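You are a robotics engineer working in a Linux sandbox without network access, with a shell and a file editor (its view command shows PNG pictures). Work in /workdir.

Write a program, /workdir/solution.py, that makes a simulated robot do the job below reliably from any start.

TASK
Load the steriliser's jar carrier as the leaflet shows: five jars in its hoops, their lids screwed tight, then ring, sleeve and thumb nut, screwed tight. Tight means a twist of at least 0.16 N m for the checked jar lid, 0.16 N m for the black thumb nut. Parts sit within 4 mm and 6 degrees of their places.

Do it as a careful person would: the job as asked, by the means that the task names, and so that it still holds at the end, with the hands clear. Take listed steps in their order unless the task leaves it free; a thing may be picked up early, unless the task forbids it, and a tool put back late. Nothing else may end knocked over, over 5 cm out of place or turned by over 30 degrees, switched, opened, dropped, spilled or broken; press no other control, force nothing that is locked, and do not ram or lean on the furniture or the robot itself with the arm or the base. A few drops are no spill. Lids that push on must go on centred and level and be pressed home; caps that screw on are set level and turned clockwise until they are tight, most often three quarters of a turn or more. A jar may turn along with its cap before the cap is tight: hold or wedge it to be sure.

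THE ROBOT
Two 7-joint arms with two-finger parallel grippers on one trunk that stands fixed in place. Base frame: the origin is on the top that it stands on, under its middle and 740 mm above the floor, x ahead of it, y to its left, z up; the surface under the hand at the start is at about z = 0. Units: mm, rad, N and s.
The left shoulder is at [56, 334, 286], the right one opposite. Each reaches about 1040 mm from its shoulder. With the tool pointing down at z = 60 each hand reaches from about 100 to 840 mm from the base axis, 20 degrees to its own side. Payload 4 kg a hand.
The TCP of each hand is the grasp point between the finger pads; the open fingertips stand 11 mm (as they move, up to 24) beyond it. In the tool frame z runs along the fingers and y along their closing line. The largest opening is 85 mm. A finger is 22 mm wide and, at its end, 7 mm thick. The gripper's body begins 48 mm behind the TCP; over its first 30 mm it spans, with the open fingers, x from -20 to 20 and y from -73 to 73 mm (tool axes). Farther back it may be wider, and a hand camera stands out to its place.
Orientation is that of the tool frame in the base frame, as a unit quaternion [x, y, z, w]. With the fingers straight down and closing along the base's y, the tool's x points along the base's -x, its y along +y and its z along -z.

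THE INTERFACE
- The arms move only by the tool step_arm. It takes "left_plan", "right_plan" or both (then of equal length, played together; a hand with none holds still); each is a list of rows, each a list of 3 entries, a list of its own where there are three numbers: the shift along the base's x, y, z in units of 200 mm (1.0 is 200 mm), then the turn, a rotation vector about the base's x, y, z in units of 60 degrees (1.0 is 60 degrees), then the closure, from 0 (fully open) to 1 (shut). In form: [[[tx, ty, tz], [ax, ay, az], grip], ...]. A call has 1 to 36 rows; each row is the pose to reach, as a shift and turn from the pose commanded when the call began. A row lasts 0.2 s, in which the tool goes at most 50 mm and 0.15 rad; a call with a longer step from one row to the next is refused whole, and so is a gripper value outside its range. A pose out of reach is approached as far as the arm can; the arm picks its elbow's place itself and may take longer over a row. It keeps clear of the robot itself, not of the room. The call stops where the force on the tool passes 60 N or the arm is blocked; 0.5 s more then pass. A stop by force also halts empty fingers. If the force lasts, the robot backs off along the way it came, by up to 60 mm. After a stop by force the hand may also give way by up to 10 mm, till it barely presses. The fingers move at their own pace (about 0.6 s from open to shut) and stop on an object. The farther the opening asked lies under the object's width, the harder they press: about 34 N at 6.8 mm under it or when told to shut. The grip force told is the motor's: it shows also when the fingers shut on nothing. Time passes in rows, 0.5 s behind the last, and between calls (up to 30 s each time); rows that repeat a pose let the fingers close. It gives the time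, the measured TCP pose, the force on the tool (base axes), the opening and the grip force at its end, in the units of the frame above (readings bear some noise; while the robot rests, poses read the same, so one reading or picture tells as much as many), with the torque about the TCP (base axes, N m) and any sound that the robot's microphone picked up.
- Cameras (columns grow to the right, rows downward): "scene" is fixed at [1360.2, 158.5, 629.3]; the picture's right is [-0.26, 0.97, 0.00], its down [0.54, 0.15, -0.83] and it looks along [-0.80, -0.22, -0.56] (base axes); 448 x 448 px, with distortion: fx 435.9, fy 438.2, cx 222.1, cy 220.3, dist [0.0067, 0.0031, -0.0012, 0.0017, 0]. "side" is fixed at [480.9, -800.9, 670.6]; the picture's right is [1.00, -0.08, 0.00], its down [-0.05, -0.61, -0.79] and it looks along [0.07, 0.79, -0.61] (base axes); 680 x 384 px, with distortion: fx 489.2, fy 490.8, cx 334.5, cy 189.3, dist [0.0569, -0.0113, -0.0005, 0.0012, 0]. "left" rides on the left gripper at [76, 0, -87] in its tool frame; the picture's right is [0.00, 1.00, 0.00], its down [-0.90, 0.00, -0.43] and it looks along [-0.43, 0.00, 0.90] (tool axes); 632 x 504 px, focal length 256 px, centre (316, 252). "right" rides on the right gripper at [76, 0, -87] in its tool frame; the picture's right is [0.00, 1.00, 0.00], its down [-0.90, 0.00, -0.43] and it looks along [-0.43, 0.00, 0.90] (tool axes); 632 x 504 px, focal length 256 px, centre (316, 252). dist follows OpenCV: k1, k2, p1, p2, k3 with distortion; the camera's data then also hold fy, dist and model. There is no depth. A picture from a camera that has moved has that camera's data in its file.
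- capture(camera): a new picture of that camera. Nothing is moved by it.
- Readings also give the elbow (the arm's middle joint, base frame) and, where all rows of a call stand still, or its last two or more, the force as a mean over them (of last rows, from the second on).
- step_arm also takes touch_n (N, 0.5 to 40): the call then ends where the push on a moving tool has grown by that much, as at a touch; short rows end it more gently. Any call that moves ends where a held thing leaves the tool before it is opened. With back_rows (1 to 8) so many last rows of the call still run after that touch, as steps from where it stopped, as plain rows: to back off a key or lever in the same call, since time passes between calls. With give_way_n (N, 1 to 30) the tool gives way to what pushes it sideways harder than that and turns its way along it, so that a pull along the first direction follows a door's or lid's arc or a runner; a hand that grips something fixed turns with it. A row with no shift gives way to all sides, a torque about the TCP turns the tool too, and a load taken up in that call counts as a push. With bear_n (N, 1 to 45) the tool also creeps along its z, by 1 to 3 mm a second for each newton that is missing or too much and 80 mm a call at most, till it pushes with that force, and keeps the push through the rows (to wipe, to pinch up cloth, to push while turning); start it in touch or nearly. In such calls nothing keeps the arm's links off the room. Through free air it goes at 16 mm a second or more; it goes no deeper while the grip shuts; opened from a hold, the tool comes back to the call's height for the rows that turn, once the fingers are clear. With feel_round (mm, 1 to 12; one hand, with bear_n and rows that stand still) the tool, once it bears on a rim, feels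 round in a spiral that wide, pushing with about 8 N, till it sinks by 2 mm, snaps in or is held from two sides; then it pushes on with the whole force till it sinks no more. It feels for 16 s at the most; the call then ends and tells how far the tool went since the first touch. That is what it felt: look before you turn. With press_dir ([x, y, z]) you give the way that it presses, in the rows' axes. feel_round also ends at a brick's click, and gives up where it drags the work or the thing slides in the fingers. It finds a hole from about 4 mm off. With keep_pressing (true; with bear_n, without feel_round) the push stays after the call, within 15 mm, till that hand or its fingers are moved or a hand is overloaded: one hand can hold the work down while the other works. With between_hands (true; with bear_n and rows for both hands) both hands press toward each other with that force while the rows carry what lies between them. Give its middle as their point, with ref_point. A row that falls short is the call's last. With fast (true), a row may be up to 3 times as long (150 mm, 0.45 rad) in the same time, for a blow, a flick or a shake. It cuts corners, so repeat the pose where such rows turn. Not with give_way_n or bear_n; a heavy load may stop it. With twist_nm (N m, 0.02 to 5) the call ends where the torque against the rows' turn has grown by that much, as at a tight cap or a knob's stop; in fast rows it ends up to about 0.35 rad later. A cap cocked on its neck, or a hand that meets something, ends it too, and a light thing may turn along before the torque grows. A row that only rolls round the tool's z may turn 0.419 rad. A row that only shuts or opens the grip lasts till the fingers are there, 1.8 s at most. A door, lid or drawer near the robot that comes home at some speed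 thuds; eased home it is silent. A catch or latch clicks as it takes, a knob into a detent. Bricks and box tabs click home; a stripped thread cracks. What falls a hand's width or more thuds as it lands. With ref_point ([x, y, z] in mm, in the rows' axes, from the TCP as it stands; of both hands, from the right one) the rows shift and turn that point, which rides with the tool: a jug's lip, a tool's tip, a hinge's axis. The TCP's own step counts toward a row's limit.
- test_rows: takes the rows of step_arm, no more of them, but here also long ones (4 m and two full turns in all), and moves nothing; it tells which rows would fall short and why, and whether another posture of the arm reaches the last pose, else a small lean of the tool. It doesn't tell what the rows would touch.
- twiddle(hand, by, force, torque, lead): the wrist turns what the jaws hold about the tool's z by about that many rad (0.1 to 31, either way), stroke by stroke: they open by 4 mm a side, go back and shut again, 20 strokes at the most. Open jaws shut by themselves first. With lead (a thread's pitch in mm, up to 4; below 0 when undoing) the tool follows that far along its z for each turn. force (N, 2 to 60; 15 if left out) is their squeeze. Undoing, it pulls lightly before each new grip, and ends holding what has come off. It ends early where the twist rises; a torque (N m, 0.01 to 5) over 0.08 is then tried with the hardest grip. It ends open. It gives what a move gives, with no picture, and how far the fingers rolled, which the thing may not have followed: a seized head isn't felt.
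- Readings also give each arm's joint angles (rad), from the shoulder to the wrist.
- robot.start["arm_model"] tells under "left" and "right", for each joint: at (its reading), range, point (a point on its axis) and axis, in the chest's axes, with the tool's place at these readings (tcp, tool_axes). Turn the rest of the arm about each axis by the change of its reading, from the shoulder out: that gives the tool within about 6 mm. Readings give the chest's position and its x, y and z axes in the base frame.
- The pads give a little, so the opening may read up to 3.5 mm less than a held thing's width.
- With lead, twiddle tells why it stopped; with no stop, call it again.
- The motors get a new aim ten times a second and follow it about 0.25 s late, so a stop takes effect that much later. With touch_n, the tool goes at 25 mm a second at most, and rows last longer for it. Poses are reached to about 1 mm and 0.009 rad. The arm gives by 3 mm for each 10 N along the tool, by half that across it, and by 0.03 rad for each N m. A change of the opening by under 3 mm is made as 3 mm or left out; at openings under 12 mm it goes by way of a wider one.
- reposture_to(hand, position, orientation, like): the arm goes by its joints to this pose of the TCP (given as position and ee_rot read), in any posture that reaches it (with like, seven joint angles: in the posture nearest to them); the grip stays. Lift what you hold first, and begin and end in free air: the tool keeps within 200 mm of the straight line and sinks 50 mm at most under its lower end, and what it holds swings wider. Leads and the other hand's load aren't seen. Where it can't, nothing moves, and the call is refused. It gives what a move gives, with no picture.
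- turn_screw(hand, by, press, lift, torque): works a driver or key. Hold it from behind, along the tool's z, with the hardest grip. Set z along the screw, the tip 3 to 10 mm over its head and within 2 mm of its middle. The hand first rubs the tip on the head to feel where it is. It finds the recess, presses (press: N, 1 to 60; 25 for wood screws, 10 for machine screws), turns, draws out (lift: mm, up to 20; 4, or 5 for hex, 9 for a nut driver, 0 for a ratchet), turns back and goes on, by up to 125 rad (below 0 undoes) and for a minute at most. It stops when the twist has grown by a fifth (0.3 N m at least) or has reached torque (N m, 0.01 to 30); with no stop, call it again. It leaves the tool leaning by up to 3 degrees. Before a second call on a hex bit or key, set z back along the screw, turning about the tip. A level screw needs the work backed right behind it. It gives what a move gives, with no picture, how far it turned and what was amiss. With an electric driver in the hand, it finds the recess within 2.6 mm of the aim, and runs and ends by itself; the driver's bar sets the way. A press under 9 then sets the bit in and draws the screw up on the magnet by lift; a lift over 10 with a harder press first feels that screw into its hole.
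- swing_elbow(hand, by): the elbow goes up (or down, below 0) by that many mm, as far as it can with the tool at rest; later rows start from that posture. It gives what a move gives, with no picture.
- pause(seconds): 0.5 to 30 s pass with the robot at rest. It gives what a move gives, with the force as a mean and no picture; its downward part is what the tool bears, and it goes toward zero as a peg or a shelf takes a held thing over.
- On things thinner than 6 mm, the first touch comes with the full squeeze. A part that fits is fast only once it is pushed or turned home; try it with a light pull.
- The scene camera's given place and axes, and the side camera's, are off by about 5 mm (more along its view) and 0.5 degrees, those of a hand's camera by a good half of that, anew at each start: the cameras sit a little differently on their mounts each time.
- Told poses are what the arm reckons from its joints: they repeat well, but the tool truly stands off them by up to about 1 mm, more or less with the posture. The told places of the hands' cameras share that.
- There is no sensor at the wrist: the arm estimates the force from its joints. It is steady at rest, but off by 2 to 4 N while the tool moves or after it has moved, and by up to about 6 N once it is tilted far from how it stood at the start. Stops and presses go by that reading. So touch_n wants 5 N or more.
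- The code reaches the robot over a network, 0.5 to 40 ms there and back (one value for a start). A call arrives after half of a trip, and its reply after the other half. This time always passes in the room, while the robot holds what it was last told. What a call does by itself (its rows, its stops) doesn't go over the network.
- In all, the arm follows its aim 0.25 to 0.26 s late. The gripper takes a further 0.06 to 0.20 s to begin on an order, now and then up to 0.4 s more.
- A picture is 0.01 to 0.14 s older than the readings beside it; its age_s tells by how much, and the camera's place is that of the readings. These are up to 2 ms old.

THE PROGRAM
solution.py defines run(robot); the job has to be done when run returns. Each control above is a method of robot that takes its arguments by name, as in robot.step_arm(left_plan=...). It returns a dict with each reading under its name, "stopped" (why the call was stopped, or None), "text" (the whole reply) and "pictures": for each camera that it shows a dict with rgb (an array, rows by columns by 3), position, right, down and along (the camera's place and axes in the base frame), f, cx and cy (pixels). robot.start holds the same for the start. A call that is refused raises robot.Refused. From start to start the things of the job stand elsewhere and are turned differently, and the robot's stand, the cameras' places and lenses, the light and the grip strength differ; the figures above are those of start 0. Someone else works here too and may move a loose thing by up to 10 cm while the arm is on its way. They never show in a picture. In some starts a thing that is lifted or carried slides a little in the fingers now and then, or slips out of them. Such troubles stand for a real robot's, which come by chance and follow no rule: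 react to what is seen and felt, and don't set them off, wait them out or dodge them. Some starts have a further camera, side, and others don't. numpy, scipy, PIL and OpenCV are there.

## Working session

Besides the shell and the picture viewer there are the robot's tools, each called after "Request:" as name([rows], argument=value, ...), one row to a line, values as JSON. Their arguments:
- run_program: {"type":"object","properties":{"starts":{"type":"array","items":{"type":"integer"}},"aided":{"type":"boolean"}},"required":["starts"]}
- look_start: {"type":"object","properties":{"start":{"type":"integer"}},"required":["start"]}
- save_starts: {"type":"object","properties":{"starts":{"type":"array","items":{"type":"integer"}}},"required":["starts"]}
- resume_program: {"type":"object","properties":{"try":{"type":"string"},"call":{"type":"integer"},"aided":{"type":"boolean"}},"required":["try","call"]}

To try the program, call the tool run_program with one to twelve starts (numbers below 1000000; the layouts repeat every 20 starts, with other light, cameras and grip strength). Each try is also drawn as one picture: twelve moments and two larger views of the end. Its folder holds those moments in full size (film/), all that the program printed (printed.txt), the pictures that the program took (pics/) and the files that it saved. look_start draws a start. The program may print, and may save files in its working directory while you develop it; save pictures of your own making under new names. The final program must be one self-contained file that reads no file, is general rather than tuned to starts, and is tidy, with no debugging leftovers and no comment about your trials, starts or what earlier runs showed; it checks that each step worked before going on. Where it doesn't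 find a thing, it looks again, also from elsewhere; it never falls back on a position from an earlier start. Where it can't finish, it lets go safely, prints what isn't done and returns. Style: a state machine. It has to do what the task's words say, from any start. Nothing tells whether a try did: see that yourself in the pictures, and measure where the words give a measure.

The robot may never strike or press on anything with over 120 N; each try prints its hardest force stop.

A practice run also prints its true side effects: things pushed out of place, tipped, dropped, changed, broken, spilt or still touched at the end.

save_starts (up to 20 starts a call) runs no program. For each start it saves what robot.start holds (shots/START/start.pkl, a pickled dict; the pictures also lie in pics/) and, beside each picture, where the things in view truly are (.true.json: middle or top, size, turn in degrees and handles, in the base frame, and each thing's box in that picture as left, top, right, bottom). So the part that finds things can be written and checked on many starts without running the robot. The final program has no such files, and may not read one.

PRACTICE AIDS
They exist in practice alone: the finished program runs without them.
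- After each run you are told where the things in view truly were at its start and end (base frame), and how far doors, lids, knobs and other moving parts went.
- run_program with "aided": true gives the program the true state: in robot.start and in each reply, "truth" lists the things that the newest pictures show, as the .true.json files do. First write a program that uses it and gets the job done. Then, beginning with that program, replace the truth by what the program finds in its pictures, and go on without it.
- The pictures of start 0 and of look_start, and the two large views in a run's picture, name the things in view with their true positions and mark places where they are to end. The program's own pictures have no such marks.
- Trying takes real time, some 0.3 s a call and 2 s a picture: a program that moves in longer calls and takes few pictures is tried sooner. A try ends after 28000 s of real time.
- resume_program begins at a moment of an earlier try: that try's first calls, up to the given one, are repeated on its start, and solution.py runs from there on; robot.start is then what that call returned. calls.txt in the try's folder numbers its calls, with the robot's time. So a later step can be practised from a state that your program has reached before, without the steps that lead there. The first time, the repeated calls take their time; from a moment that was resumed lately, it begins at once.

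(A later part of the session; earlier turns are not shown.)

```bash
cd /workdir; cat src/f_job.py | head -420
```

```text
# ---------------------------------------------------------------- the job, as a state machine

# Places over the table from which each hand's camera looks round: x, y, and its heading and pitch in degrees.
LOOKOUTS = {"right": [(430, -330, 180, 8), (590, -260, 40, 10), (470, -90, 100, 0)],
            "left": [(430, 260, 170, 8), (620, 260, -40, 12), (560, 90, -90, 0)]}
LOOKOUT_HEIGHT, INSPECTION_HEIGHT = 320.0, 215.0
# How far above its seat a part may seem to stop and yet be in its place: at once, and after feeling round.
LEEWAY = {"jar": (13, 13), "lid": (1.3, 6), "ring": (13, 13), "sleeve": (13, 13), "nut": (4.5, 7)}
LID_TWIST, NUT_TWIST = 0.18, 0.25
MOST_TROUBLES, MOST_SEARCHES, MOST_TRANSFERS = 30, 4, 70


class Job:
    """Each state is a method that does one step, checks it and returns the next state."""

    def __init__(self, robot):
        self.world = World()
        self.rig = Rig(robot, self.world)
        self.planner = Planner(self.rig)
        self.hand = self.rig.hands[1]
        self.inspector = self.transfer = self.clamp = self.thing = self.doubt = None
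        self.calibrated = self.shifted = False
        self.troubles = self.searches = self.transfers = 0
        self.random = np.random.default_rng(0)

    def run(self):
        state = self.start
        while state is not None:
            try:
                state = state()
            except Exception as trouble:
                print("%s: %s" % (state.__name__, trouble))
                self.troubles += 1
                self.planner.vary()
                state = self.recover if self.troubles < MOST_TROUBLES else self.leave

    # ------------------------------------------------------------ moves that several states share

    def use(self, hand):
        hand.other.park()
        self.hand = hand

    def views_of(self, place, height):
        """Two pictures of a place from above, taken side by side."""
        hand, options = self.hand, []
        out = np.cross(at_height(place, 0) - at_height(hand.chain.shoulder, 0), UP)
        for pitch in 0, 0.3, -0.4, 0.6, 0.85:
            for yaw in np.radians(np.arange(0, 360, 20)):
                R = rot(unit(out) * pitch) @ tool(yaw)
                middle = at_height(place, 0) + R[:, 2] * height / R[2, 2] - 25 * R[:, 0]
                poses = sorted(((middle + side * R[:, 1], R) for side in (-42, 42)),
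                               key=lambda pose: norm(pose[0] - hand.pose[0]))
                if room(self.world, poses, hand.opening).min() > 12:
                    options.append((hand.posture_for(poses)[1] + self.planner.variety * self.random.random(), poses))
            cost, poses = min(options, key=lambda option: option[0], default=(math.inf, None))
            if cost < math.inf:
                hand.go(poses)
                first = hand.look()
                hand.line(*poses[1])
                return [first, hand.look()]
        raise Trouble("the %s hand cannot get a view of (%.0f, %.0f)" % (hand.side, *place[:2]))

    def hover_over(self, thing, opening, low, sweep):
        """Brings the empty hand above a fitted part, from where it can go down to low and turn by sweep."""
        hand, top = self.hand, thing.top[2] + fingertip(opening) + 12
        skip = [t for t in self.world.fitted() if t.slot == thing.slot and gap(t.centre, thing.centre) < 10]
        skip += ["carrier"] * (ENTRIES[thing.kind] == POST_TOP)
        options = []
        for hand in hand, hand.other:
            for yaw in np.radians(np.arange(0, 360, 10)):
                poses = [(at_height(thing.centre, z), tool(yaw + turn))
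                         for z, turn in ((top, 0), (low, 0), (low, sweep / 2), (low, sweep))]
                free = room(self.world, poses, opening, skip).min()
                if free > 2:
                    options.append((hand.posture_for(poses)[1] + 0.4 * max(12 - free, 0), poses))
            cost, poses = min(options, key=lambda option: option[0], default=(math.inf, None))
            if cost < math.inf:
                self.use(hand)
                hand.set_opening(opening)
                hand.go(poses)
                return
        raise Trouble("no hand can reach the fitted %s" % thing.kind)

    def take_hold(self, thing, sweep):
        """Grips a fitted part from above so that it can be turned by sweep."""
        low = thing.foot[2] + GRIPS[thing.kind][0] - GRIPS[thing.kind][1] + fingertip(thing.grip_width)
        self.hover_over(thing, thing.grip_width + 12, low, sweep)
        self.hand.reach((at_height(thing.centre, low), self.hand.aim[1]))
        self.hand.grip(thing)

    def is_down(self, thing, opening, allowed):
        """Feels with the fingertips whether the top of a screwed part is as low as it should be."""
        hand, down = self.hand, SCREWED_DOWN[thing.kind] + thing.height + fingertip(opening)
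        above = at_height(thing.centre, down + SEATS[thing.kind] - SCREWED_DOWN[thing.kind] + 7)
        hand.line(above, twist_nm=2)
        hand.set_opening(opening)
        touched = hand.line(at_height(above, down - 6), pace=3, touch_n=6)
        height = hand.pose[0][2] - down
        hand.line(above, twist_nm=2)
        if not touched or height < -1.3:
            raise Trouble("the fingertips do not find the %s" % thing.kind)
        return height < allowed

    # ------------------------------------------------------------ finding things

    def start(self):
        for hand in self.rig.hands:
            hand.line(at_height(hand.pose[0], max(hand.pose[0][2], LOOKOUT_HEIGHT)))
        return self.survey

    def survey(self):
        """Looks over the whole table with both hands' cameras and finds everything anew."""
        world, views = self.world, []
        if self.doubt is not None:
            views += self.views_of(self.doubt, INSPECTION_HEIGHT + 25)
        for hand in self.hand, self.hand.other:
            self.use(hand)
            for x, y, yaw, pitch in LOOKOUTS[hand.side]:
                shift = self.random.uniform(-1, 1, 3) * min(self.searches + self.troubles, 2)
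                pose = (vec(x + 30 * shift[0], y + 30 * shift[1], LOOKOUT_HEIGHT),
                        tool(math.radians(yaw + 15 * shift[2]), math.radians(pitch)))
                if hand.posture_for([pose])[0] is not None:
                    hand.go([pose])
                    views.append(hand.look())
        locate_carrier(world, views)
        if self.calibrated:
            views += self.look_into_carrier()
        else:
            self.calibrate(views)
        find_parts(world, views)
        self.doubt = None
        self.searches += 1
        return self.choose

    def calibrate(self, views):
        """Corrects both cameras' mounts on the carrier's plate, and finds the board and the leaflet."""
        world = self.world
        own = {hand: [view for view in views if view.mount is hand.mount] for hand in self.rig.hands}
        find_furniture(world, views)
        for hand in self.hand, self.hand.other:
            self.use(hand)
            out = bearing(world.carrier.centre - hand.chain.shoulder)
            for turn, back in (60, 20), (180, -10), (300, 50):
                yaw = out + math.radians(turn)
                pose = at_height(world.carrier.centre - back * heading(yaw), INSPECTION_HEIGHT), tool(yaw)
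                if room(world, [pose], hand.opening)[0] > 12 and hand.posture_for([pose])[0] is not None:
                    hand.go([pose])
                    own[hand].append(hand.look())
            track_carrier(world, own[hand][-2:])
            world.move_carrier(calibrate(own[hand], world.carrier))
        find_furniture(world, views)
        self.calibrated = True

    def look_into_carrier(self):
        """Measures the carrier and all that is in it with the working hand's camera."""
        self.inspector = None
        views = self.views_of(self.world.carrier.centre, INSPECTION_HEIGHT)
        track_carrier(self.world, views)
        read_carrier(self.world, views)
        self.inspector = self.hand
        return views

    def inspect(self):
        self.look_into_carrier()
        return self.choose

    # ------------------------------------------------------------ what comes next

    def choose(self):
        world = self.world
        for thing in world.fitted():
            self.thing, step = thing, None
            if thing.kind == "lid" and not thing.screwed:
                step = self.screw_lid
            elif thing.kind == "lid" and not thing.tight and not world.free_slots("lid"):
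                step = self.hold_jar
            elif thing.kind == "ring" and abs(world.ring_turn(thing)) > 0.045 and not world.of("sleeve", True):
                step = self.turn_ring
            elif thing.kind == "nut" and not thing.tight:
                step = self.screw_nut
            if step is not None:
                return step if self.inspector else self.inspect
        kind = next((kind for kind in COUNTS if world.free_slots(kind)), None)
        if kind is None:
            return self.leave if self.inspector else self.inspect
        if len(world.things) < sum(COUNTS.values()) and self.searches < 2:
            return self.survey
        self.transfer = self.planner.plan(world.of(kind, False))
        if self.transfer is None:
            return self.survey if self.searches < MOST_SEARCHES else self.leave
        self.use(self.transfer.hand)
        if self.transfer.goal.fitted and self.inspector is not self.hand:
            return self.inspect
        self.transfers += 1
        return self.fetch if self.transfers < MOST_TRANSFERS else self.leave

    # ------------------------------------------------------------ taking, carrying and setting down

    def fetch(self):
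        """Looks at the part from close by, and takes it."""
        world, hand, transfer = self.world, self.hand, self.transfer
        thing = self.thing = transfer.thing
        others, views = [t for t in world.things if t is not thing], []
        hand.set_opening(GRIPS[thing.kind][2])
        hand.travel(transfer.posture)
        for pose in looking_poses(transfer.pose, transfer.side):
            if views:
                hand.line(*pose)
            views.append(hand.look())
            found = search_parts(world, thing.kind, views, 1, others, thing.centre, 14)
            if not found:
                world.things.remove(thing)
                raise Trouble("the %s is no longer where it was" % thing.kind)
        found = found[0]
        if found.look == "lying sleeve" and found.axis @ thing.axis < 0:
            found.axis = -found.axis
        R = swing(thing.axis, found.axis) @ transfer.pose[1]
        thing.adopt(found)
        pose = None if transfer.goal.fitted and thing.tilt > 0.07 else grasp_pose(world, thing, R)
        if pose is None or Carry(hand, thing, transfer.goal).onward(pose, thing.held_from(pose)) is None:
            self.planner.vary()
            return self.choose
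        hand.line(pose[0] - 26 * R[:, 2], R)
        hand.reach(pose)
        hand.grip(thing)
        hand.take(thing)
        return self.carry

    def carry(self):
        self.carry_to(self.transfer.goal)
        return self.insert if self.transfer.goal.fitted else self.set_down

    def carry_to(self, goal, clearance=CLEARANCE):
        hand = self.hand
        path = Carry(hand, hand.load, goal, clearance).onward(hand.aim, hand.held)
        if path is None:
            raise Trouble("there is no way to carry the %s" % goal.kind)
        hand.trace(path)

    def check_load(self, view):
        """Measures how the part lies in the fingers now."""
        hand = self.hand
        carried, value = measure_held(hand.carried, view, hand.pose[1])
        if value < 0.3 or not hand.grips(carried):
            raise Trouble("the %s is not seen in the fingers" % carried.kind)
        hand.held = carried.held_from(hand.pose)
        return carried

    def carrier_is_there(self, view):
        """Whether the carrier still stands under the held part; if it is seen to have moved, it is found anew."""
        world, hand, before = self.world, self.hand, self.world.carrier
        if carrier_shows(world, [view], [hand.carried]):
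            return True
        hand.line(hand.aim[0] + UP * 60)
        locate_carrier(world, [view, hand.look()], [hand.carried])
        return gap(world.carrier.centre, before.centre) < 3

    def lower_to(self, z, leeways):
        """Lowers the held part until it rests, feels round if that is on a rim, and tells whether it got down."""
        hand = self.hand
        for feeling, leeway in zip((False, True), leeways):
            if feeling:
                hand.line(dwell=2, bear_n=8, feel_round=5)
            if hand.pose[0][2] > z + leeway and not hand.line(at_height(hand.aim[0], z - 9), pace=5, touch_n=6):
                return False
            if hand.pose[0][2] < z + leeway:
                return True
        return False

    def set_down(self):
        """Lowers the part until the table or the board bears it, and lets go."""
        hand, thing = self.hand, self.hand.load
        drop = hand.carried.shell()[:, 2].min() - self.world.floor(hand.carried.centre)
        hand.line(hand.aim[0] - UP * (drop + 12), pace=4, touch_n=6)
        thing.adopt(hand.carried)
        if thing.look == thing.kind:
            thing.adopt(Thing(thing.kind, at_height(thing.centre, self.world.floor(thing.centre) + thing.height / 2),
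                              UP, thing.spin))
        hand.let_go()
        return self.choose

    def insert(self):
        """Sets the part in its hoop, on its jar or on the post."""
        hand, thing, goal, view = self.hand, self.hand.load, self.transfer.goal, self.hand.look()
        carried = self.check_load(view)
        if not self.carrier_is_there(view):
            self.transfer.goal = self.world.seat(thing.kind, goal.slot)
            return self.carry
        if carried.tilt > 0.12:
            raise Trouble("the %s has tilted in the fingers" % thing.kind)
        R = swing(carried.axis, UP) @ hand.pose[1]
        if thing.kind == "ring":
            R = rot(-self.world.ring_turn(carried) * UP) @ R
        p = goal.centre - R @ hand.held.centre
        above = at_height(p, max(hand.aim[0][2], p[2] + ENTRIES[thing.kind] + 7 - goal.foot[2]))
        hand.line(above, R)
        if not self.lower_to(p[2], LEEWAY[thing.kind]):
            hand.line(at_height(hand.aim[0], above[2]), twist_nm=2)
            raise Trouble("the %s does not go down in its place" % thing.kind)
        thing.adopt(goal)
        thing.slot, hand.load, self.searches = goal.slot, None, 1
        if thing.kind in SCREWED_DOWN:
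            return self.screw_lid if thing.kind == "lid" else self.screw_nut
        hand.let_go()
        return self.inspect

    # ------------------------------------------------------------ screwing

    def screw_lid(self):
        """Turns the lid down in strokes, with a light push, until the jar turns along."""
        lid = self.thing
        if not self.hand.grips(lid):
            self.take_hold(lid, -STROKE)
        hand = self.hand
        yaw, level = bearing(-hand.aim[1][:, 0]), SEATS["lid"] + 2 + fingertip(lid.grip_width)
        for stroke in range(4):
            z = level - min(0.9 * stroke, SEATS["lid"] - SCREWED_DOWN["lid"])
            if stroke or abs(hand.pose[0][2] - z) > 3:
                hand.set_opening(lid.grip_width + 8)
                hand.line(at_height(lid.centre, z), tool(bearing(-hand.aim[1][:, 0])), twist_nm=2)
                hand.line(R=tool(yaw), turn=0.4)
                hand.grip(lid)
            hand.line(at_height(lid.centre, z - 3), twist_nm=2)
            hand.line(at_height(lid.centre, z - 3.9), tool(yaw - STROKE), twist_nm=0.6)
        hand.set_opening(lid.grip_width + 8)
        lid.screwed = self.is_down(lid, 32, 1.7)
        if not lid.screwed:
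            return self.back_off
        lid.centre[2] = SCREWED_DOWN["lid"] + lid.height / 2
        return self.inspect

    def back_off(self):
        """Turns a lid or the nut that has not gone down backwards a little, so that its thread can take anew."""
        thing = self.thing
        self.take_hold(thing, STROKE)
        self.hand.line(R=rot(STROKE * UP) @ self.hand.aim[1], twist_nm=1)
        self.hand.let_go()
        self.transfers += 4
        return self.inspect if self.transfers < MOST_TRANSFERS else self.leave

    def hold_jar(self):
        """Measures a lid with one hand's camera, and takes hold of its jar from the side with the other hand."""
        lid = self.thing
        clamp = self.clamp = self.planner.clamp(lid)
        if clamp is None:
            return self.shift_carrier
        self.use(clamp.holder)
        for self.hand, posture in zip((clamp.holder, clamp.turner), clamp.postures):
            self.hand.set_opening(CLAMP_OPENING)
            self.hand.travel(posture)
        views = [self.hand.look()]
        self.hand.line(*looking_poses(clamp.turning(lid), clamp.side)[1])
        found, value = measure_fitted(self.world, lid, views + [self.hand.look()])
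        if value < 0.35 or gap(found.centre, lid.centre) > 7:
            raise Trouble("a lid is no longer where it was")
        jar = self.world.in_slot("jar", lid.slot)
        lid.centre[:2] = jar.centre[:2] = found.centre[:2]
        clamp.holder.line(*clamp.holding(lid, RETREAT - 8))
        clamp.holder.reach(clamp.holding(lid))
        clamp.holder.grip(jar)
        return self.tighten_lid

    def shift_carrier(self):
        """Draws the carrier a little by its post, once at most, where there is no room for the hands at a jar."""
        world = self.world
        place = None if self.shifted else self.planner.roomier_place(self.thing)
        if place is None:
            raise Trouble("the hands cannot get at a jar and its lid together")
        self.take_hold(Thing("post", at_height(world.carrier.centre, POST_TOP - SIZES["post"][1] / 2)), 0)
        self.shifted = True
        self.hand.line(at_height(place, self.hand.aim[0][2]), pace=4, twist_nm=2)
        world.move_carrier(Flat(*self.hand.pose[0][:2], world.carrier.yaw))
        self.hand.let_go()
        return self.inspect

    def tighten_lid(self):
        """Turns the lid of the held jar in short strokes, until it has stood firm through several in a row."""
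        lid, clamp, firm = self.thing, self.clamp, 0
        holder, turner = clamp.holder, clamp.turner
        turner.line(*clamp.turning(lid, 0, 22))
        turner.reach(clamp.turning(lid))
        for _ in range(int(1.3 / clamp.sweep) + 2):
            turner.line(*clamp.turning(lid, clamp.sweep), twist_nm=0.5)
            turner.grip(lid)
            stroke = [clamp.turning(lid, angle) for angle in np.arange(-clamp.sweep, clamp.sweep, 0.05)[::-1]]
            stopped = turner.trace(stroke, twist_nm=0.5)
            twist = turner.twist_about(lid.centre) - holder.twist_about(lid.centre)
            turner.set_opening(CLAMP_OPENING - 3)
            twist -= turner.twist_about(lid.centre) - holder.twist_about(lid.centre)
            firm = firm + 1 if stopped or twist / 2 > LID_TWIST else 0
            if firm >= max(2, 0.29 / clamp.sweep):
                lid.tight = True
                break
        else:
            lid.screwed = False
            raise Trouble("a lid does not get tight")
        turner.let_go(CLAMP_RETREAT)
        holder.set_opening(CLAMP_OPENING)
        holder.let_go()
        return self.choose if any(not lid.tight for lid in self.world.of("lid")) else self.inspect

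    def turn_ring(self):
        """Turns the ring on the post until its spokes point at the lids."""
        ring = self.thing
        turn = -self.world.ring_turn(ring)
        self.take_hold(ring, turn)
        self.hand.line(R=rot(turn * UP) @ self.hand.aim[1], turn=0.05, twist_nm=1)
        self.hand.let_go()
        self.transfers += 1
        return self.inspect if self.transfers < MOST_TRANSFERS else self.leave

    def screw_nut(self):
        """Runs the nut down the post until the twist rises, and tries that once more."""
        nut = self.thing
        if not self.hand.grips(nut):
            self.take_hold(nut, -STROKE)
        hand, stops = self.hand, 0
        for _ in range(8):
```

```bash
cd /workdir; sed -n 420,500p src/f_job.py; cat src/e_plan.py
```

```text
        for _ in range(8):
            reply = self.rig.call("twiddle", hand=hand.side, by=20, lead=1.5, torque=NUT_TWIST, force=15)
            hand.aim, hand.asked = hand.pose, hand.opening
            stops = stops + 1 if "torque asked for" in (reply["stopped"] or "") else 0
            if stops == 2:
                break
        else:
            raise Trouble("the nut does not get tight")
        nut.tight = self.is_down(nut, 19, 3)
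        if not nut.tight:
            return self.back_off
        nut.centre[2] = SCREWED_DOWN["nut"] + nut.height / 2
        hand.let_go()
        return self.inspect

    # ------------------------------------------------------------ when something went wrong, and at the end

    def recover(self):
        """Puts down what the hand still holds, draws back, and has everything looked at again."""
        hand = self.hand
        self.doubt = None if self.world.board is None else hand.pose[0] + 20 * hand.pose[1][:, 2]
        self.draw_back()
        self.searches = min(self.searches, 1)
        return self.survey

    def draw_back(self):
        """Frees both hands and takes them out from between the things."""
        for hand in self.hand, self.hand.other:
            hand.aim = hand.pose
            if hand.load is not None and hand.grips(hand.load):
                self.put_down()
            if hand.load is not None:
                self.world.things.remove(hand.load)
                hand.load = None
            if room(self.world, [hand.pose], hand.opening)[0] < 25:
                hand.let_go()

    def put_down(self):
        """Sets the held part down where it was taken from, or else on another free place."""
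        hand, thing = self.hand, self.hand.load
        spots = self.planner.spots(thing)
        if thing.tilt < 0.07:
            spots.insert(0, thing.foot)
        elif not hand.carried.tilt < 0.3 and self.world.relief(hand.carried.centre, 45, [thing]) <= BOARD_TOP:
            spots = []
        for spot in spots:
            try:
                self.carry_to(Thing(thing.kind, spot + UP * thing.height / 2), CLEARANCE + 12)
                break
            except Trouble:
                if not hand.grips(thing):
                    break
        if hand.grips(thing):
            self.set_down()
        self.doubt = hand.pose[0]

    def leave(self):
        """Takes both hands clear, and tells what is not done."""
        try:
            self.draw_back()
            for hand in self.hand, self.hand.other:
                hand.park()
        except Exception as trouble:
            print("leave: %s" % trouble)
        left = ["%d %s not fitted" % (len(self.world.free_slots(kind)), kind)
                for kind in COUNTS if self.world.free_slots(kind)]
        left += ["%s not tight" % t.kind for t in self.world.fitted() if t.kind in SCREWED_DOWN and not t.tight]
        print("Not done: " + ", ".join(left) if left else "The carrier is loaded.")
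        return None


def run(robot):
    Job(robot).run()


# ---------------------------------------------------------------- planning how a part is taken and carried

# Height of the grip above the part's foot, how far the fingertips pass that, and the opening on the way in.
GRIPS = {"jar": (46, 8, 75), "lid": (6, 4, 66), "ring": (18, 4, 45), "sleeve": (26, 4, 40), "nut": (9, 4, 50),
         "post": (12, 4, 20)}
STROKE = 1.2
CLEARANCE, CARRIER_SHIFT = 7.0, 40.0
RAISES = 17, 70, 240
# How steeply the hand that holds a jar comes down and how far the hand on its lid leans away, the handiest first.
SLANTS = np.radians([(14, 0), (20, 0), (25, 0), (30, 0), (30, 10), (35, 10), (35, 0), (35, 20), (40, 10), (40, 20),
                     (40, 0), (45, 20), (45, 10), (50, 20), (50, 10)])
CLAMP_OPENING, CLAMP_RETREAT = 63.0, 100.0


def grasp_pose(world, thing, R):
    """The tool's pose, with these axes, in which the pads lie on the thing; None where there is no room."""
    level, overlap, opening = GRIPS[thing.kind]
    lean = -float(R[:, 0] @ thing.axis)
    corner = np.clip(25 * lean, -7, 7) if thing.flat else 0
    if not thing.flat:
        level += (thing.height / 2 - level) * abs(lean)
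    p = thing.foot + level * thing.axis - R @ (corner, 0, fingertip(thing.grip_width) - overlap)
    for lift in np.arange(0, 3.1, 0.5):
        pose = p + lift * (thing.axis if thing.flat else UP), R
        if min(room(world, [pose], opening)[0], room(world, [pose], thing.grip_width, [thing])[0]) > 1.4:
            return pose
    return None


def room(world, poses, opening, skip=()):
    """The gripper's distance from the nearest thing in each pose."""
    hand = hand_spheres(opening)
    points = np.array([p + hand[:, :3] @ R.T for p, R in poses])
    return (world.distance(points, skip) - hand[:, 3]).min(1)


def looking_poses(pose, side):
    """Two poses on the way to a grasp from which the thing is measured."""
    p, R = pose
    return [(p - 110 * R[:, 2] + 45 * side * R[:, 1], R), (p - 55 * R[:, 2], R)]


def turned(pose, angle, about):
    """A tool pose turned about the vertical through a place."""
    return about + rot(angle * UP) @ (pose[0] - about), rot(angle * UP) @ pose[1]


def thinned(poses, shift=28.0, turn=0.14):
    """Evenly paced poses along the same path, which start and end slowly."""
    dense = [p for a, b in zip(poses, poses[1:]) for p in between(a, b, steps_between(a, b, shift / 7, turn / 7))]
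    kept = [poses[0]]
    for i, (pose, after) in enumerate(zip(dense, dense[1:])):
        ease = min(1, 0.35 + min(i, len(dense) - i) / 20)
        if steps_between(kept[-1], after, shift * ease, turn) > 1:
            kept.append(pose)
    return kept[1:] + [poses[-1]]


class Carry:
    """The ways of taking a held thing to a goal, just above what lies between, so that a slip does no harm."""

    def __init__(self, hand, load, goal, clearance=CLEARANCE):
        self.hand, self.world, self.load, self.goal, self.clearance = hand, hand.world, load, goal, clearance
        self.reach = load.radius if load.look == load.kind else math.hypot(load.radius, load.height / 2)
        self.way = None

    def endings(self, start, held):
        """Turns about the vertical, the best first, each with the poses that set the thing down."""
        goal, kind, thing = self.goal, self.goal.kind, held.moved(start[1], start[0])
        righting = swing(thing.axis, UP if goal.tilt < 0.1 else at_height(thing.axis, 0))
        if goal.tilt > 0.1:
            turns = wrap(bearing(goal.axis) - bearing(thing.axis)) + np.pi * np.arange(-1, 2)
        elif kind == "ring" and goal.fitted:
            turns = (goal.spin - thing.spin) % FIFTH + FIFTH * np.arange(-4, 4)
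        else:
            turns = np.radians(np.arange(-240, 241, 15))
        skip = [self.load, "floor"] + [t for t in self.world.fitted() if kind == "lid" and t.slot == goal.slot]
        skip += ["carrier"] * (goal.fitted and ENTRIES[kind] == POST_TOP)
        options = []
        for turn in turns:
            R = rot(turn * UP) @ righting @ start[1]
            poses = [(goal.centre - R @ held.centre, R)]
            if goal.fitted and kind in SCREWED_DOWN:
                poses += [turned(poses[0], angle, goal.centre) for angle in (-STROKE / 2, -STROKE)]
            poses.append((poses[-1][0] - RETREAT * R[:, 2], poses[-1][1]))
            free = room(self.world, poses, goal.grip_width + 10, skip).min()
            if free > 2 and room(self.world, poses[:1], goal.grip_width, [self.load] + skip[2:])[0] > -1:
                options.append((0.4 * abs(turn) + 0.4 * max(12 - free, 0), turn, righting, poses))
        return [option[1:] for option in sorted(options, key=lambda option: option[0])]

    def path(self, start, held, turn, righting):
        """Poses from the start to just above the goal, and by how much the hand's size made them higher."""
        world, shell = self.world, held.shell()
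        if self.way is None:
            self.way = world.low_way(start[0] + start[1] @ held.centre, self.goal.centre,
                                     max(self.reach, held.grip_width / 2 + 14) + 6, [self.load],
                                     self.hand.chain.shoulder)
        along = np.r_[0, np.linalg.norm(np.diff(self.way, axis=0), axis=1).cumsum()]
        share = np.linspace(0, 1, int(max(along[-1] / 10, (abs(turn) + norm(rotvec(righting))) / 0.07)) + 2)
        axes = [rot(turn * k * UP) @ rot(rotvec(righting) * k) @ start[1] for k in np.clip(share * 1.15, 0, 1)]
        places = np.column_stack([np.interp(share * along[-1], along, w) for w in (*self.way.T, 0 * along)])
        ground = world.relief(places, self.reach + 6, [self.load])
        ground += np.where(ground > BOARD_TOP, 5, 0)
        places -= [R @ held.centre for R in axes]
        lowest = places[:, 2] = ground + self.clearance - [(shell @ R[2]).min() for R in axes]
        for _ in range(30):
            tight = room(world, list(zip(places, axes)), held.grip_width, [self.load]) < 4
            if not tight.any():
                break
            places[tight, 2] += 8
        raised = (places[:, 2] - lowest).max()
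        apart = np.abs(share[:, None] - share) * max(along[-1], 40)
        places[:, 2] = (places[:, 2] - 2.5 * np.maximum(apart - 10, 0)).max(1)
        return thinned([start, (at_height(start[0], places[0, 2]), start[1]), *zip(places, axes)]), raised

    def options(self, start, held, most_raised, count):
        """Paths that end within the arm's reach, each with the poses that follow it."""
        for turn, righting, ending in self.endings(start, held):
            if self.hand.posture_for(ending)[0] is None:
                continue
            path, raised = self.path(start, held, turn, righting)
            if raised <= most_raised:
                yield path, ending
            count -= 1
            if not count:
                return

    def posture(self, grasp, side, most_raised):
        """The posture at the first look from which the whole transfer can be made, or None."""
        for path, ending in self.options(grasp, self.load.held_from(grasp), most_raised, 4):
            posture = self.hand.posture_for(looking_poses(grasp, side) + [grasp] + path[1::2] + ending)[0]
            if posture is not None:
                return posture
        return None

    def onward(self, start, held):
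        """The lowest path from a start pose that the arm can follow from its present posture, or None."""
        hand = self.hand
        for most_raised in RAISES:
            for path, ending in self.options(start, held, most_raised, 12):
                if len(hand.follow(hand.joints[None], [hand.aim, start] + path[1::2] + ending, 0)[0]):
                    return path
        return None


class Transfer:
    """One part's way from where it is to a goal: its slot in the carrier, or a free place on the board."""

    def __init__(self, hand, thing, goal, pose, side, posture):
        self.hand, self.thing, self.goal, self.pose, self.side, self.posture = hand, thing, goal, pose, side, posture


class Clamp:
    """How two hands share a closed jar: one holds it from the side, just above its hoop, the other turns the lid.

    The fingers of both lie in the same two planes, so each takes the jar with the edge of its pads alone,
    and the steeper the holder comes down, the less the other may turn to either side.
    """

    def __init__(self, holder, way, slant, rolls):
        self.holder, self.turner, self.way, (self.rise, lean) = holder, holder.other, heading(way), slant
        self.axes = tool(way + np.pi, np.pi / 2 - self.rise) @ rot(rolls[0] * UP), tool(way, lean) @ rot(rolls[1] * UP)
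        self.sweep = min(0.3, (0.215 + 0.18 * lean) / self.rise - 0.2)
        self.side = self.postures = None

    def crossing(self, lid):
        """How far the holder's wrist is on the other arm's side of the robot."""
        return -self.holding(lid, self.holder.chain.hand + 100)[0][1] * np.sign(self.holder.chain.shoulder[1])

    def holding(self, lid, back=0.0):
        R = self.axes[0]
        corner = at_height(lid.centre, HOOP_TOP + 2.5) + (22 * math.sin(self.rise) - 5) * self.way
        return corner + 11 * np.sign(R[2, 0]) * R[:, 0] - (fingertip(2 * SIZES["jar"][0]) + back) * R[:, 2], R

    def turning(self, lid, angle=0.0, back=0.0):
        R = self.axes[1]
        tips = at_height(lid.centre, SCREWED_DOWN["lid"] + 4) - 5.5 * np.sign(R[:, 0] @ self.way) * R[:, 0]
        return turned((tips - (fingertip(lid.grip_width) + back) * R[:, 2], R), angle, lid.centre)

    def cost(self, lid):
        """Finds the postures from which both arms come in, and tells how awkward that is."""
        world, hands = self.holder.world, (self.holder, self.turner)
        skip = [lid, world.in_slot("jar", lid.slot)]
        held = [self.holding(lid, back) for back in np.linspace(RETREAT, 0, 3)]
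        turns = [self.turning(lid, 0, back) for back in np.linspace(CLAMP_RETREAT, 25, 4)]
        turns += [self.turning(lid, angle) for angle in (self.sweep, 0, -self.sweep)]
        if room(world, held, CLAMP_OPENING, skip).min() < 1.5:
            return math.inf
        self.side = max((1, -1), key=lambda side: room(world, looking_poses(turns[-2], side), CLAMP_OPENING).min())
        turns = looking_poses(turns[-2], self.side) + turns
        body = hand_spheres(CLAMP_OPENING)
        body = body[body[:, 3] > 0]
        bodies = [(p + body[:, :3] @ R.T, body[:, 3]) for p, R in (held[-1], turns[-1], turns[-2], turns[-3])]
        free = min(room(world, held, CLAMP_OPENING, skip + ["carrier"]).min(),
                   room(world, turns, CLAMP_OPENING, skip).min(), *(apart(*bodies[0], *b) - 4 for b in bodies[1:]))
        if free < 2.5:
            return math.inf
        self.postures, costs = zip(*(hand.posture_for(poses, hand.parked)
                                     for hand, poses in zip(hands, (held, turns[:2] + turns[-3:]))))
        if sum(costs) == math.inf or self.turner.link_room(self.postures[1][None], self.postures[0])[0] < 8:
            return math.inf
        arms = [hand.spheres(hand.chain.refine(q, *pose, 20)[0], CLAMP_OPENING)
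                for hand, q, pose in zip(hands, self.postures, (held[-1], turns[-2]))]
        if min(apart(a[2][0], a[3], b[i][0], b[i + 1]) for a, b in (arms, arms[::-1]) for i in (0, 2)) < 30:
            return math.inf
        return sum(costs) + 1.5 * max(8 - free, 0)


def apart(centres, radii, other_centres, other_radii):
    """The least distance between two sets of spheres."""
    return (np.linalg.norm(centres[:, None] - other_centres, axis=-1) - radii[:, None] - other_radii).min()


class Planner:
    """Chooses hand, grasp and path. What cannot be fitted straight from above is first stood on the board."""

    def __init__(self, rig):
        self.rig, self.world = rig, rig.world
        self.random, self.variety = np.random.default_rng(0), 0.0
        self.effort = 0

    def vary(self):
        """Lets chance have more say in the choices, so that what did not work is not merely repeated."""
        self.variety = min(self.variety + 1, 4)

    def plan(self, things):
        """The transfer to be made next with one of these things, or None; awkward ones are tried last."""
        things = sorted(things, key=lambda thing: gap(thing.centre, self.world.carrier.centre))
        for self.effort in range(len(RAISES)):
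            for planner in self.fitting, self.standing, self.laying:
                for thing in things:
                    transfer = planner(thing)
                    if not transfer and thing.look == "lying sleeve":
                        thing.axis = -thing.axis
                        transfer = planner(thing)
                    if transfer:
                        return transfer
        return None

    def clamp(self, lid):
        """The handiest way of holding a jar while its lid is turned, or None."""
        ways = bearing(lid.centre - self.world.carrier.centre) + np.radians(np.arange(-50, 51, 5))
        for crossed, slant in itertools.product((False, True), SLANTS):
            clamps = [Clamp(hand, way, slant, rolls) for hand in self.rig.hands for way in ways
                      for rolls in itertools.product((0, np.pi), repeat=2)]
            clamps = [clamp for clamp in clamps if (clamp.crossing(lid) > 110) == crossed]
            costs = [clamp.cost(lid) + self.variety * self.random.random() for clamp in clamps]
            if min(costs, default=math.inf) < math.inf:
                return clamps[int(np.argmin(costs))]
        return None

    def roomier_place(self, lid):
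        """A free place for the carrier, close by, at which the hands could get at this lid and its jar, or None."""
        world, present = self.world, self.world.carrier
        for turn in np.radians([0, 45, -45, 90, -90, 135, -135, 180]):
            place = present.centre + CARRIER_SHIFT * heading(world.leaflet.yaw - np.pi / 2 + turn)
            crowded = any(gap(place, t.centre) < PLATE_RADIUS + t.radius + 8 for t in world.things if not t.fitted)
            if world.within_board(place) > 90 and not crowded:
                world.move_carrier(Flat(*place[:2], present.yaw))
                clamp = self.clamp(lid)
                world.move_carrier(present)
                if clamp is not None:
                    return place
        return None

    def hands_for(self, thing):
        """The hands that may take a thing, the nearer first."""
        near, far = sorted(self.rig.hands, key=lambda hand: gap(hand.chain.shoulder, thing.centre))
        farther = gap(far.chain.shoulder, thing.centre) - gap(near.chain.shoulder, thing.centre)
        return [near, far] if farther < 230 or self.effort else [near]

    def fitting(self, thing):
        if thing.tilt > 0.07:
            return None
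        goals = [self.world.seat(thing.kind, slot) for slot in self.world.free_slots(thing.kind)]
        first = self.world.leaflet.centre if thing.kind == "jar" else self.hands_for(thing)[0].chain.shoulder
        return self.transfer(thing, [0], sorted(goals, key=lambda goal: gap(goal.centre, first)), None)

    def standing(self, thing):
        goals = [Thing(thing.kind, spot + UP * thing.height / 2) for spot in self.spots(thing)]
        leans = [0, 15, 30, 45, 60] if thing.look == thing.kind else [45, 60, 72][:2 + self.effort]
        return self.transfer(thing, leans, goals, self.fitting)

    def laying(self, thing):
        """A lying thing that cannot be stood up where it is is first laid somewhere handier."""
        if thing.look == thing.kind:
            return None
        shoulder = self.hands_for(thing)[0].chain.shoulder
        goals = [Thing(thing.kind, spot + UP * thing.radius, way * np.cross(UP, spot - shoulder))
                 for spot in self.spots(thing) for way in (1, -1)]
        return self.transfer(thing, [90, 105, 120, 135], goals, self.standing)

    def leads_on(self, thing, goal, planner):
        """Whether the next transfer could be planned with the thing at this goal."""
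        present = Thing(thing.kind, thing.centre, thing.axis, thing.spin)
        thing.adopt(goal)
        try:
            return planner(thing) is not None
        finally:
            thing.adopt(present)

    def spots(self, thing):
        """Free places on the board: the handiest for one arm, then the handiest for both."""
        world = self.world
        local = np.stack(np.meshgrid(*(np.arange(-h, h, 10.0) for h in BOARD_HALF), [BOARD_TOP]), -1).reshape(-1, 3)
        places, inside = world.board.to_base(local), -box_distance(local[:, :2], BOARD_HALF)
        size = thing.radius if thing.look == thing.kind else thing.height / 2 + 10
        free = np.min([world.distance(places + UP * z, [thing, "floor"]) for z in (5, 40)], axis=0) - size
        cost = (np.linalg.norm(places - thing.centre, axis=1) + 5 * np.maximum(55 - free, 0)
                + 5 * np.maximum(size + 40 - inside, 0) + 2 * np.maximum(130 - world.leaflet_distance(places), 0))
        cost[(free < 14) | (inside < size + 8)] = np.inf
        reaches = [np.linalg.norm(places[:, :2] - hand.chain.shoulder[:2], axis=1) for hand in self.rig.hands]
        strain = [4 * np.maximum(np.maximum(400 - reach, reach - 640), 0) for reach in reaches]
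        return [*peaks(places, -cost - np.minimum(*strain), 70, 3), *peaks(places, -cost - np.maximum(*strain), 70, 3)]

    def grasps(self, hand, thing, lean):
        """Grasps of the thing that the hand can reach, the best first."""
        if thing.tilt < 0.07:
            yaws = np.radians(np.arange(0, 360, 15))
        else:
            yaws = bearing(thing.axis) + np.radians([0, 180, 15, -15, 165, 195] + [35, -35, 145, 215] * thing.flat)
        found, opening = [], GRIPS[thing.kind][2]
        for yaw, pitch in itertools.product(yaws, {lean, -lean}):
            R = swing(UP, thing.axis) @ tool(yaw, math.radians(pitch))
            seen_from_above = angle_between(R @ (LENS - 55 * UP), UP) < (0.9 if self.effort < 2 else 1.2)
            pose = grasp_pose(self.world, thing, R) if R[2, 2] < -0.3 and seen_from_above else None
            if pose is None or not len(hand.chain.postures(*pose)):
                continue
            for side in 1, -1:
                poses = looking_poses(pose, side)
                cost = hand.posture_for(poses + [pose])[1] if room(self.world, poses, opening).min() > 8 else math.inf
                if cost < math.inf:
                    free = room(self.world, [pose], opening, [thing, "floor"])[0]
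                    cost += self.variety * self.random.random()
                    found.append((cost + 0.4 * max(14 - free, 0) + 6 * abs(R[2, 1]), pose, side))
                    break
        return [grasp[1:] for grasp in sorted(found, key=lambda grasp: grasp[0])]

    def transfer(self, thing, leans, goals, next_planner):
        """The first workable transfer, with the least lean of the hand against the thing's axis."""
        hands, dead_ends = self.hands_for(thing), []
        carries = [Carry(hand, thing, goal) for hand in hands for goal in goals]
        for lean in leans:
            for hand in hands:
                grasps = self.grasps(hand, thing, lean)
                for carry in (carry for carry in carries if carry.hand is hand and carry.goal not in dead_ends):
                    for pose, side in grasps[:3] + grasps[3::4]:
                        posture = carry.posture(pose, side, RAISES[self.effort])
                        if posture is None:
                            continue
                        if next_planner is None or self.leads_on(thing, carry.goal, next_planner):
                            return Transfer(hand, thing, carry.goal, pose, side, posture)
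                        dead_ends.append(carry.goal)
                        break
        return None
```

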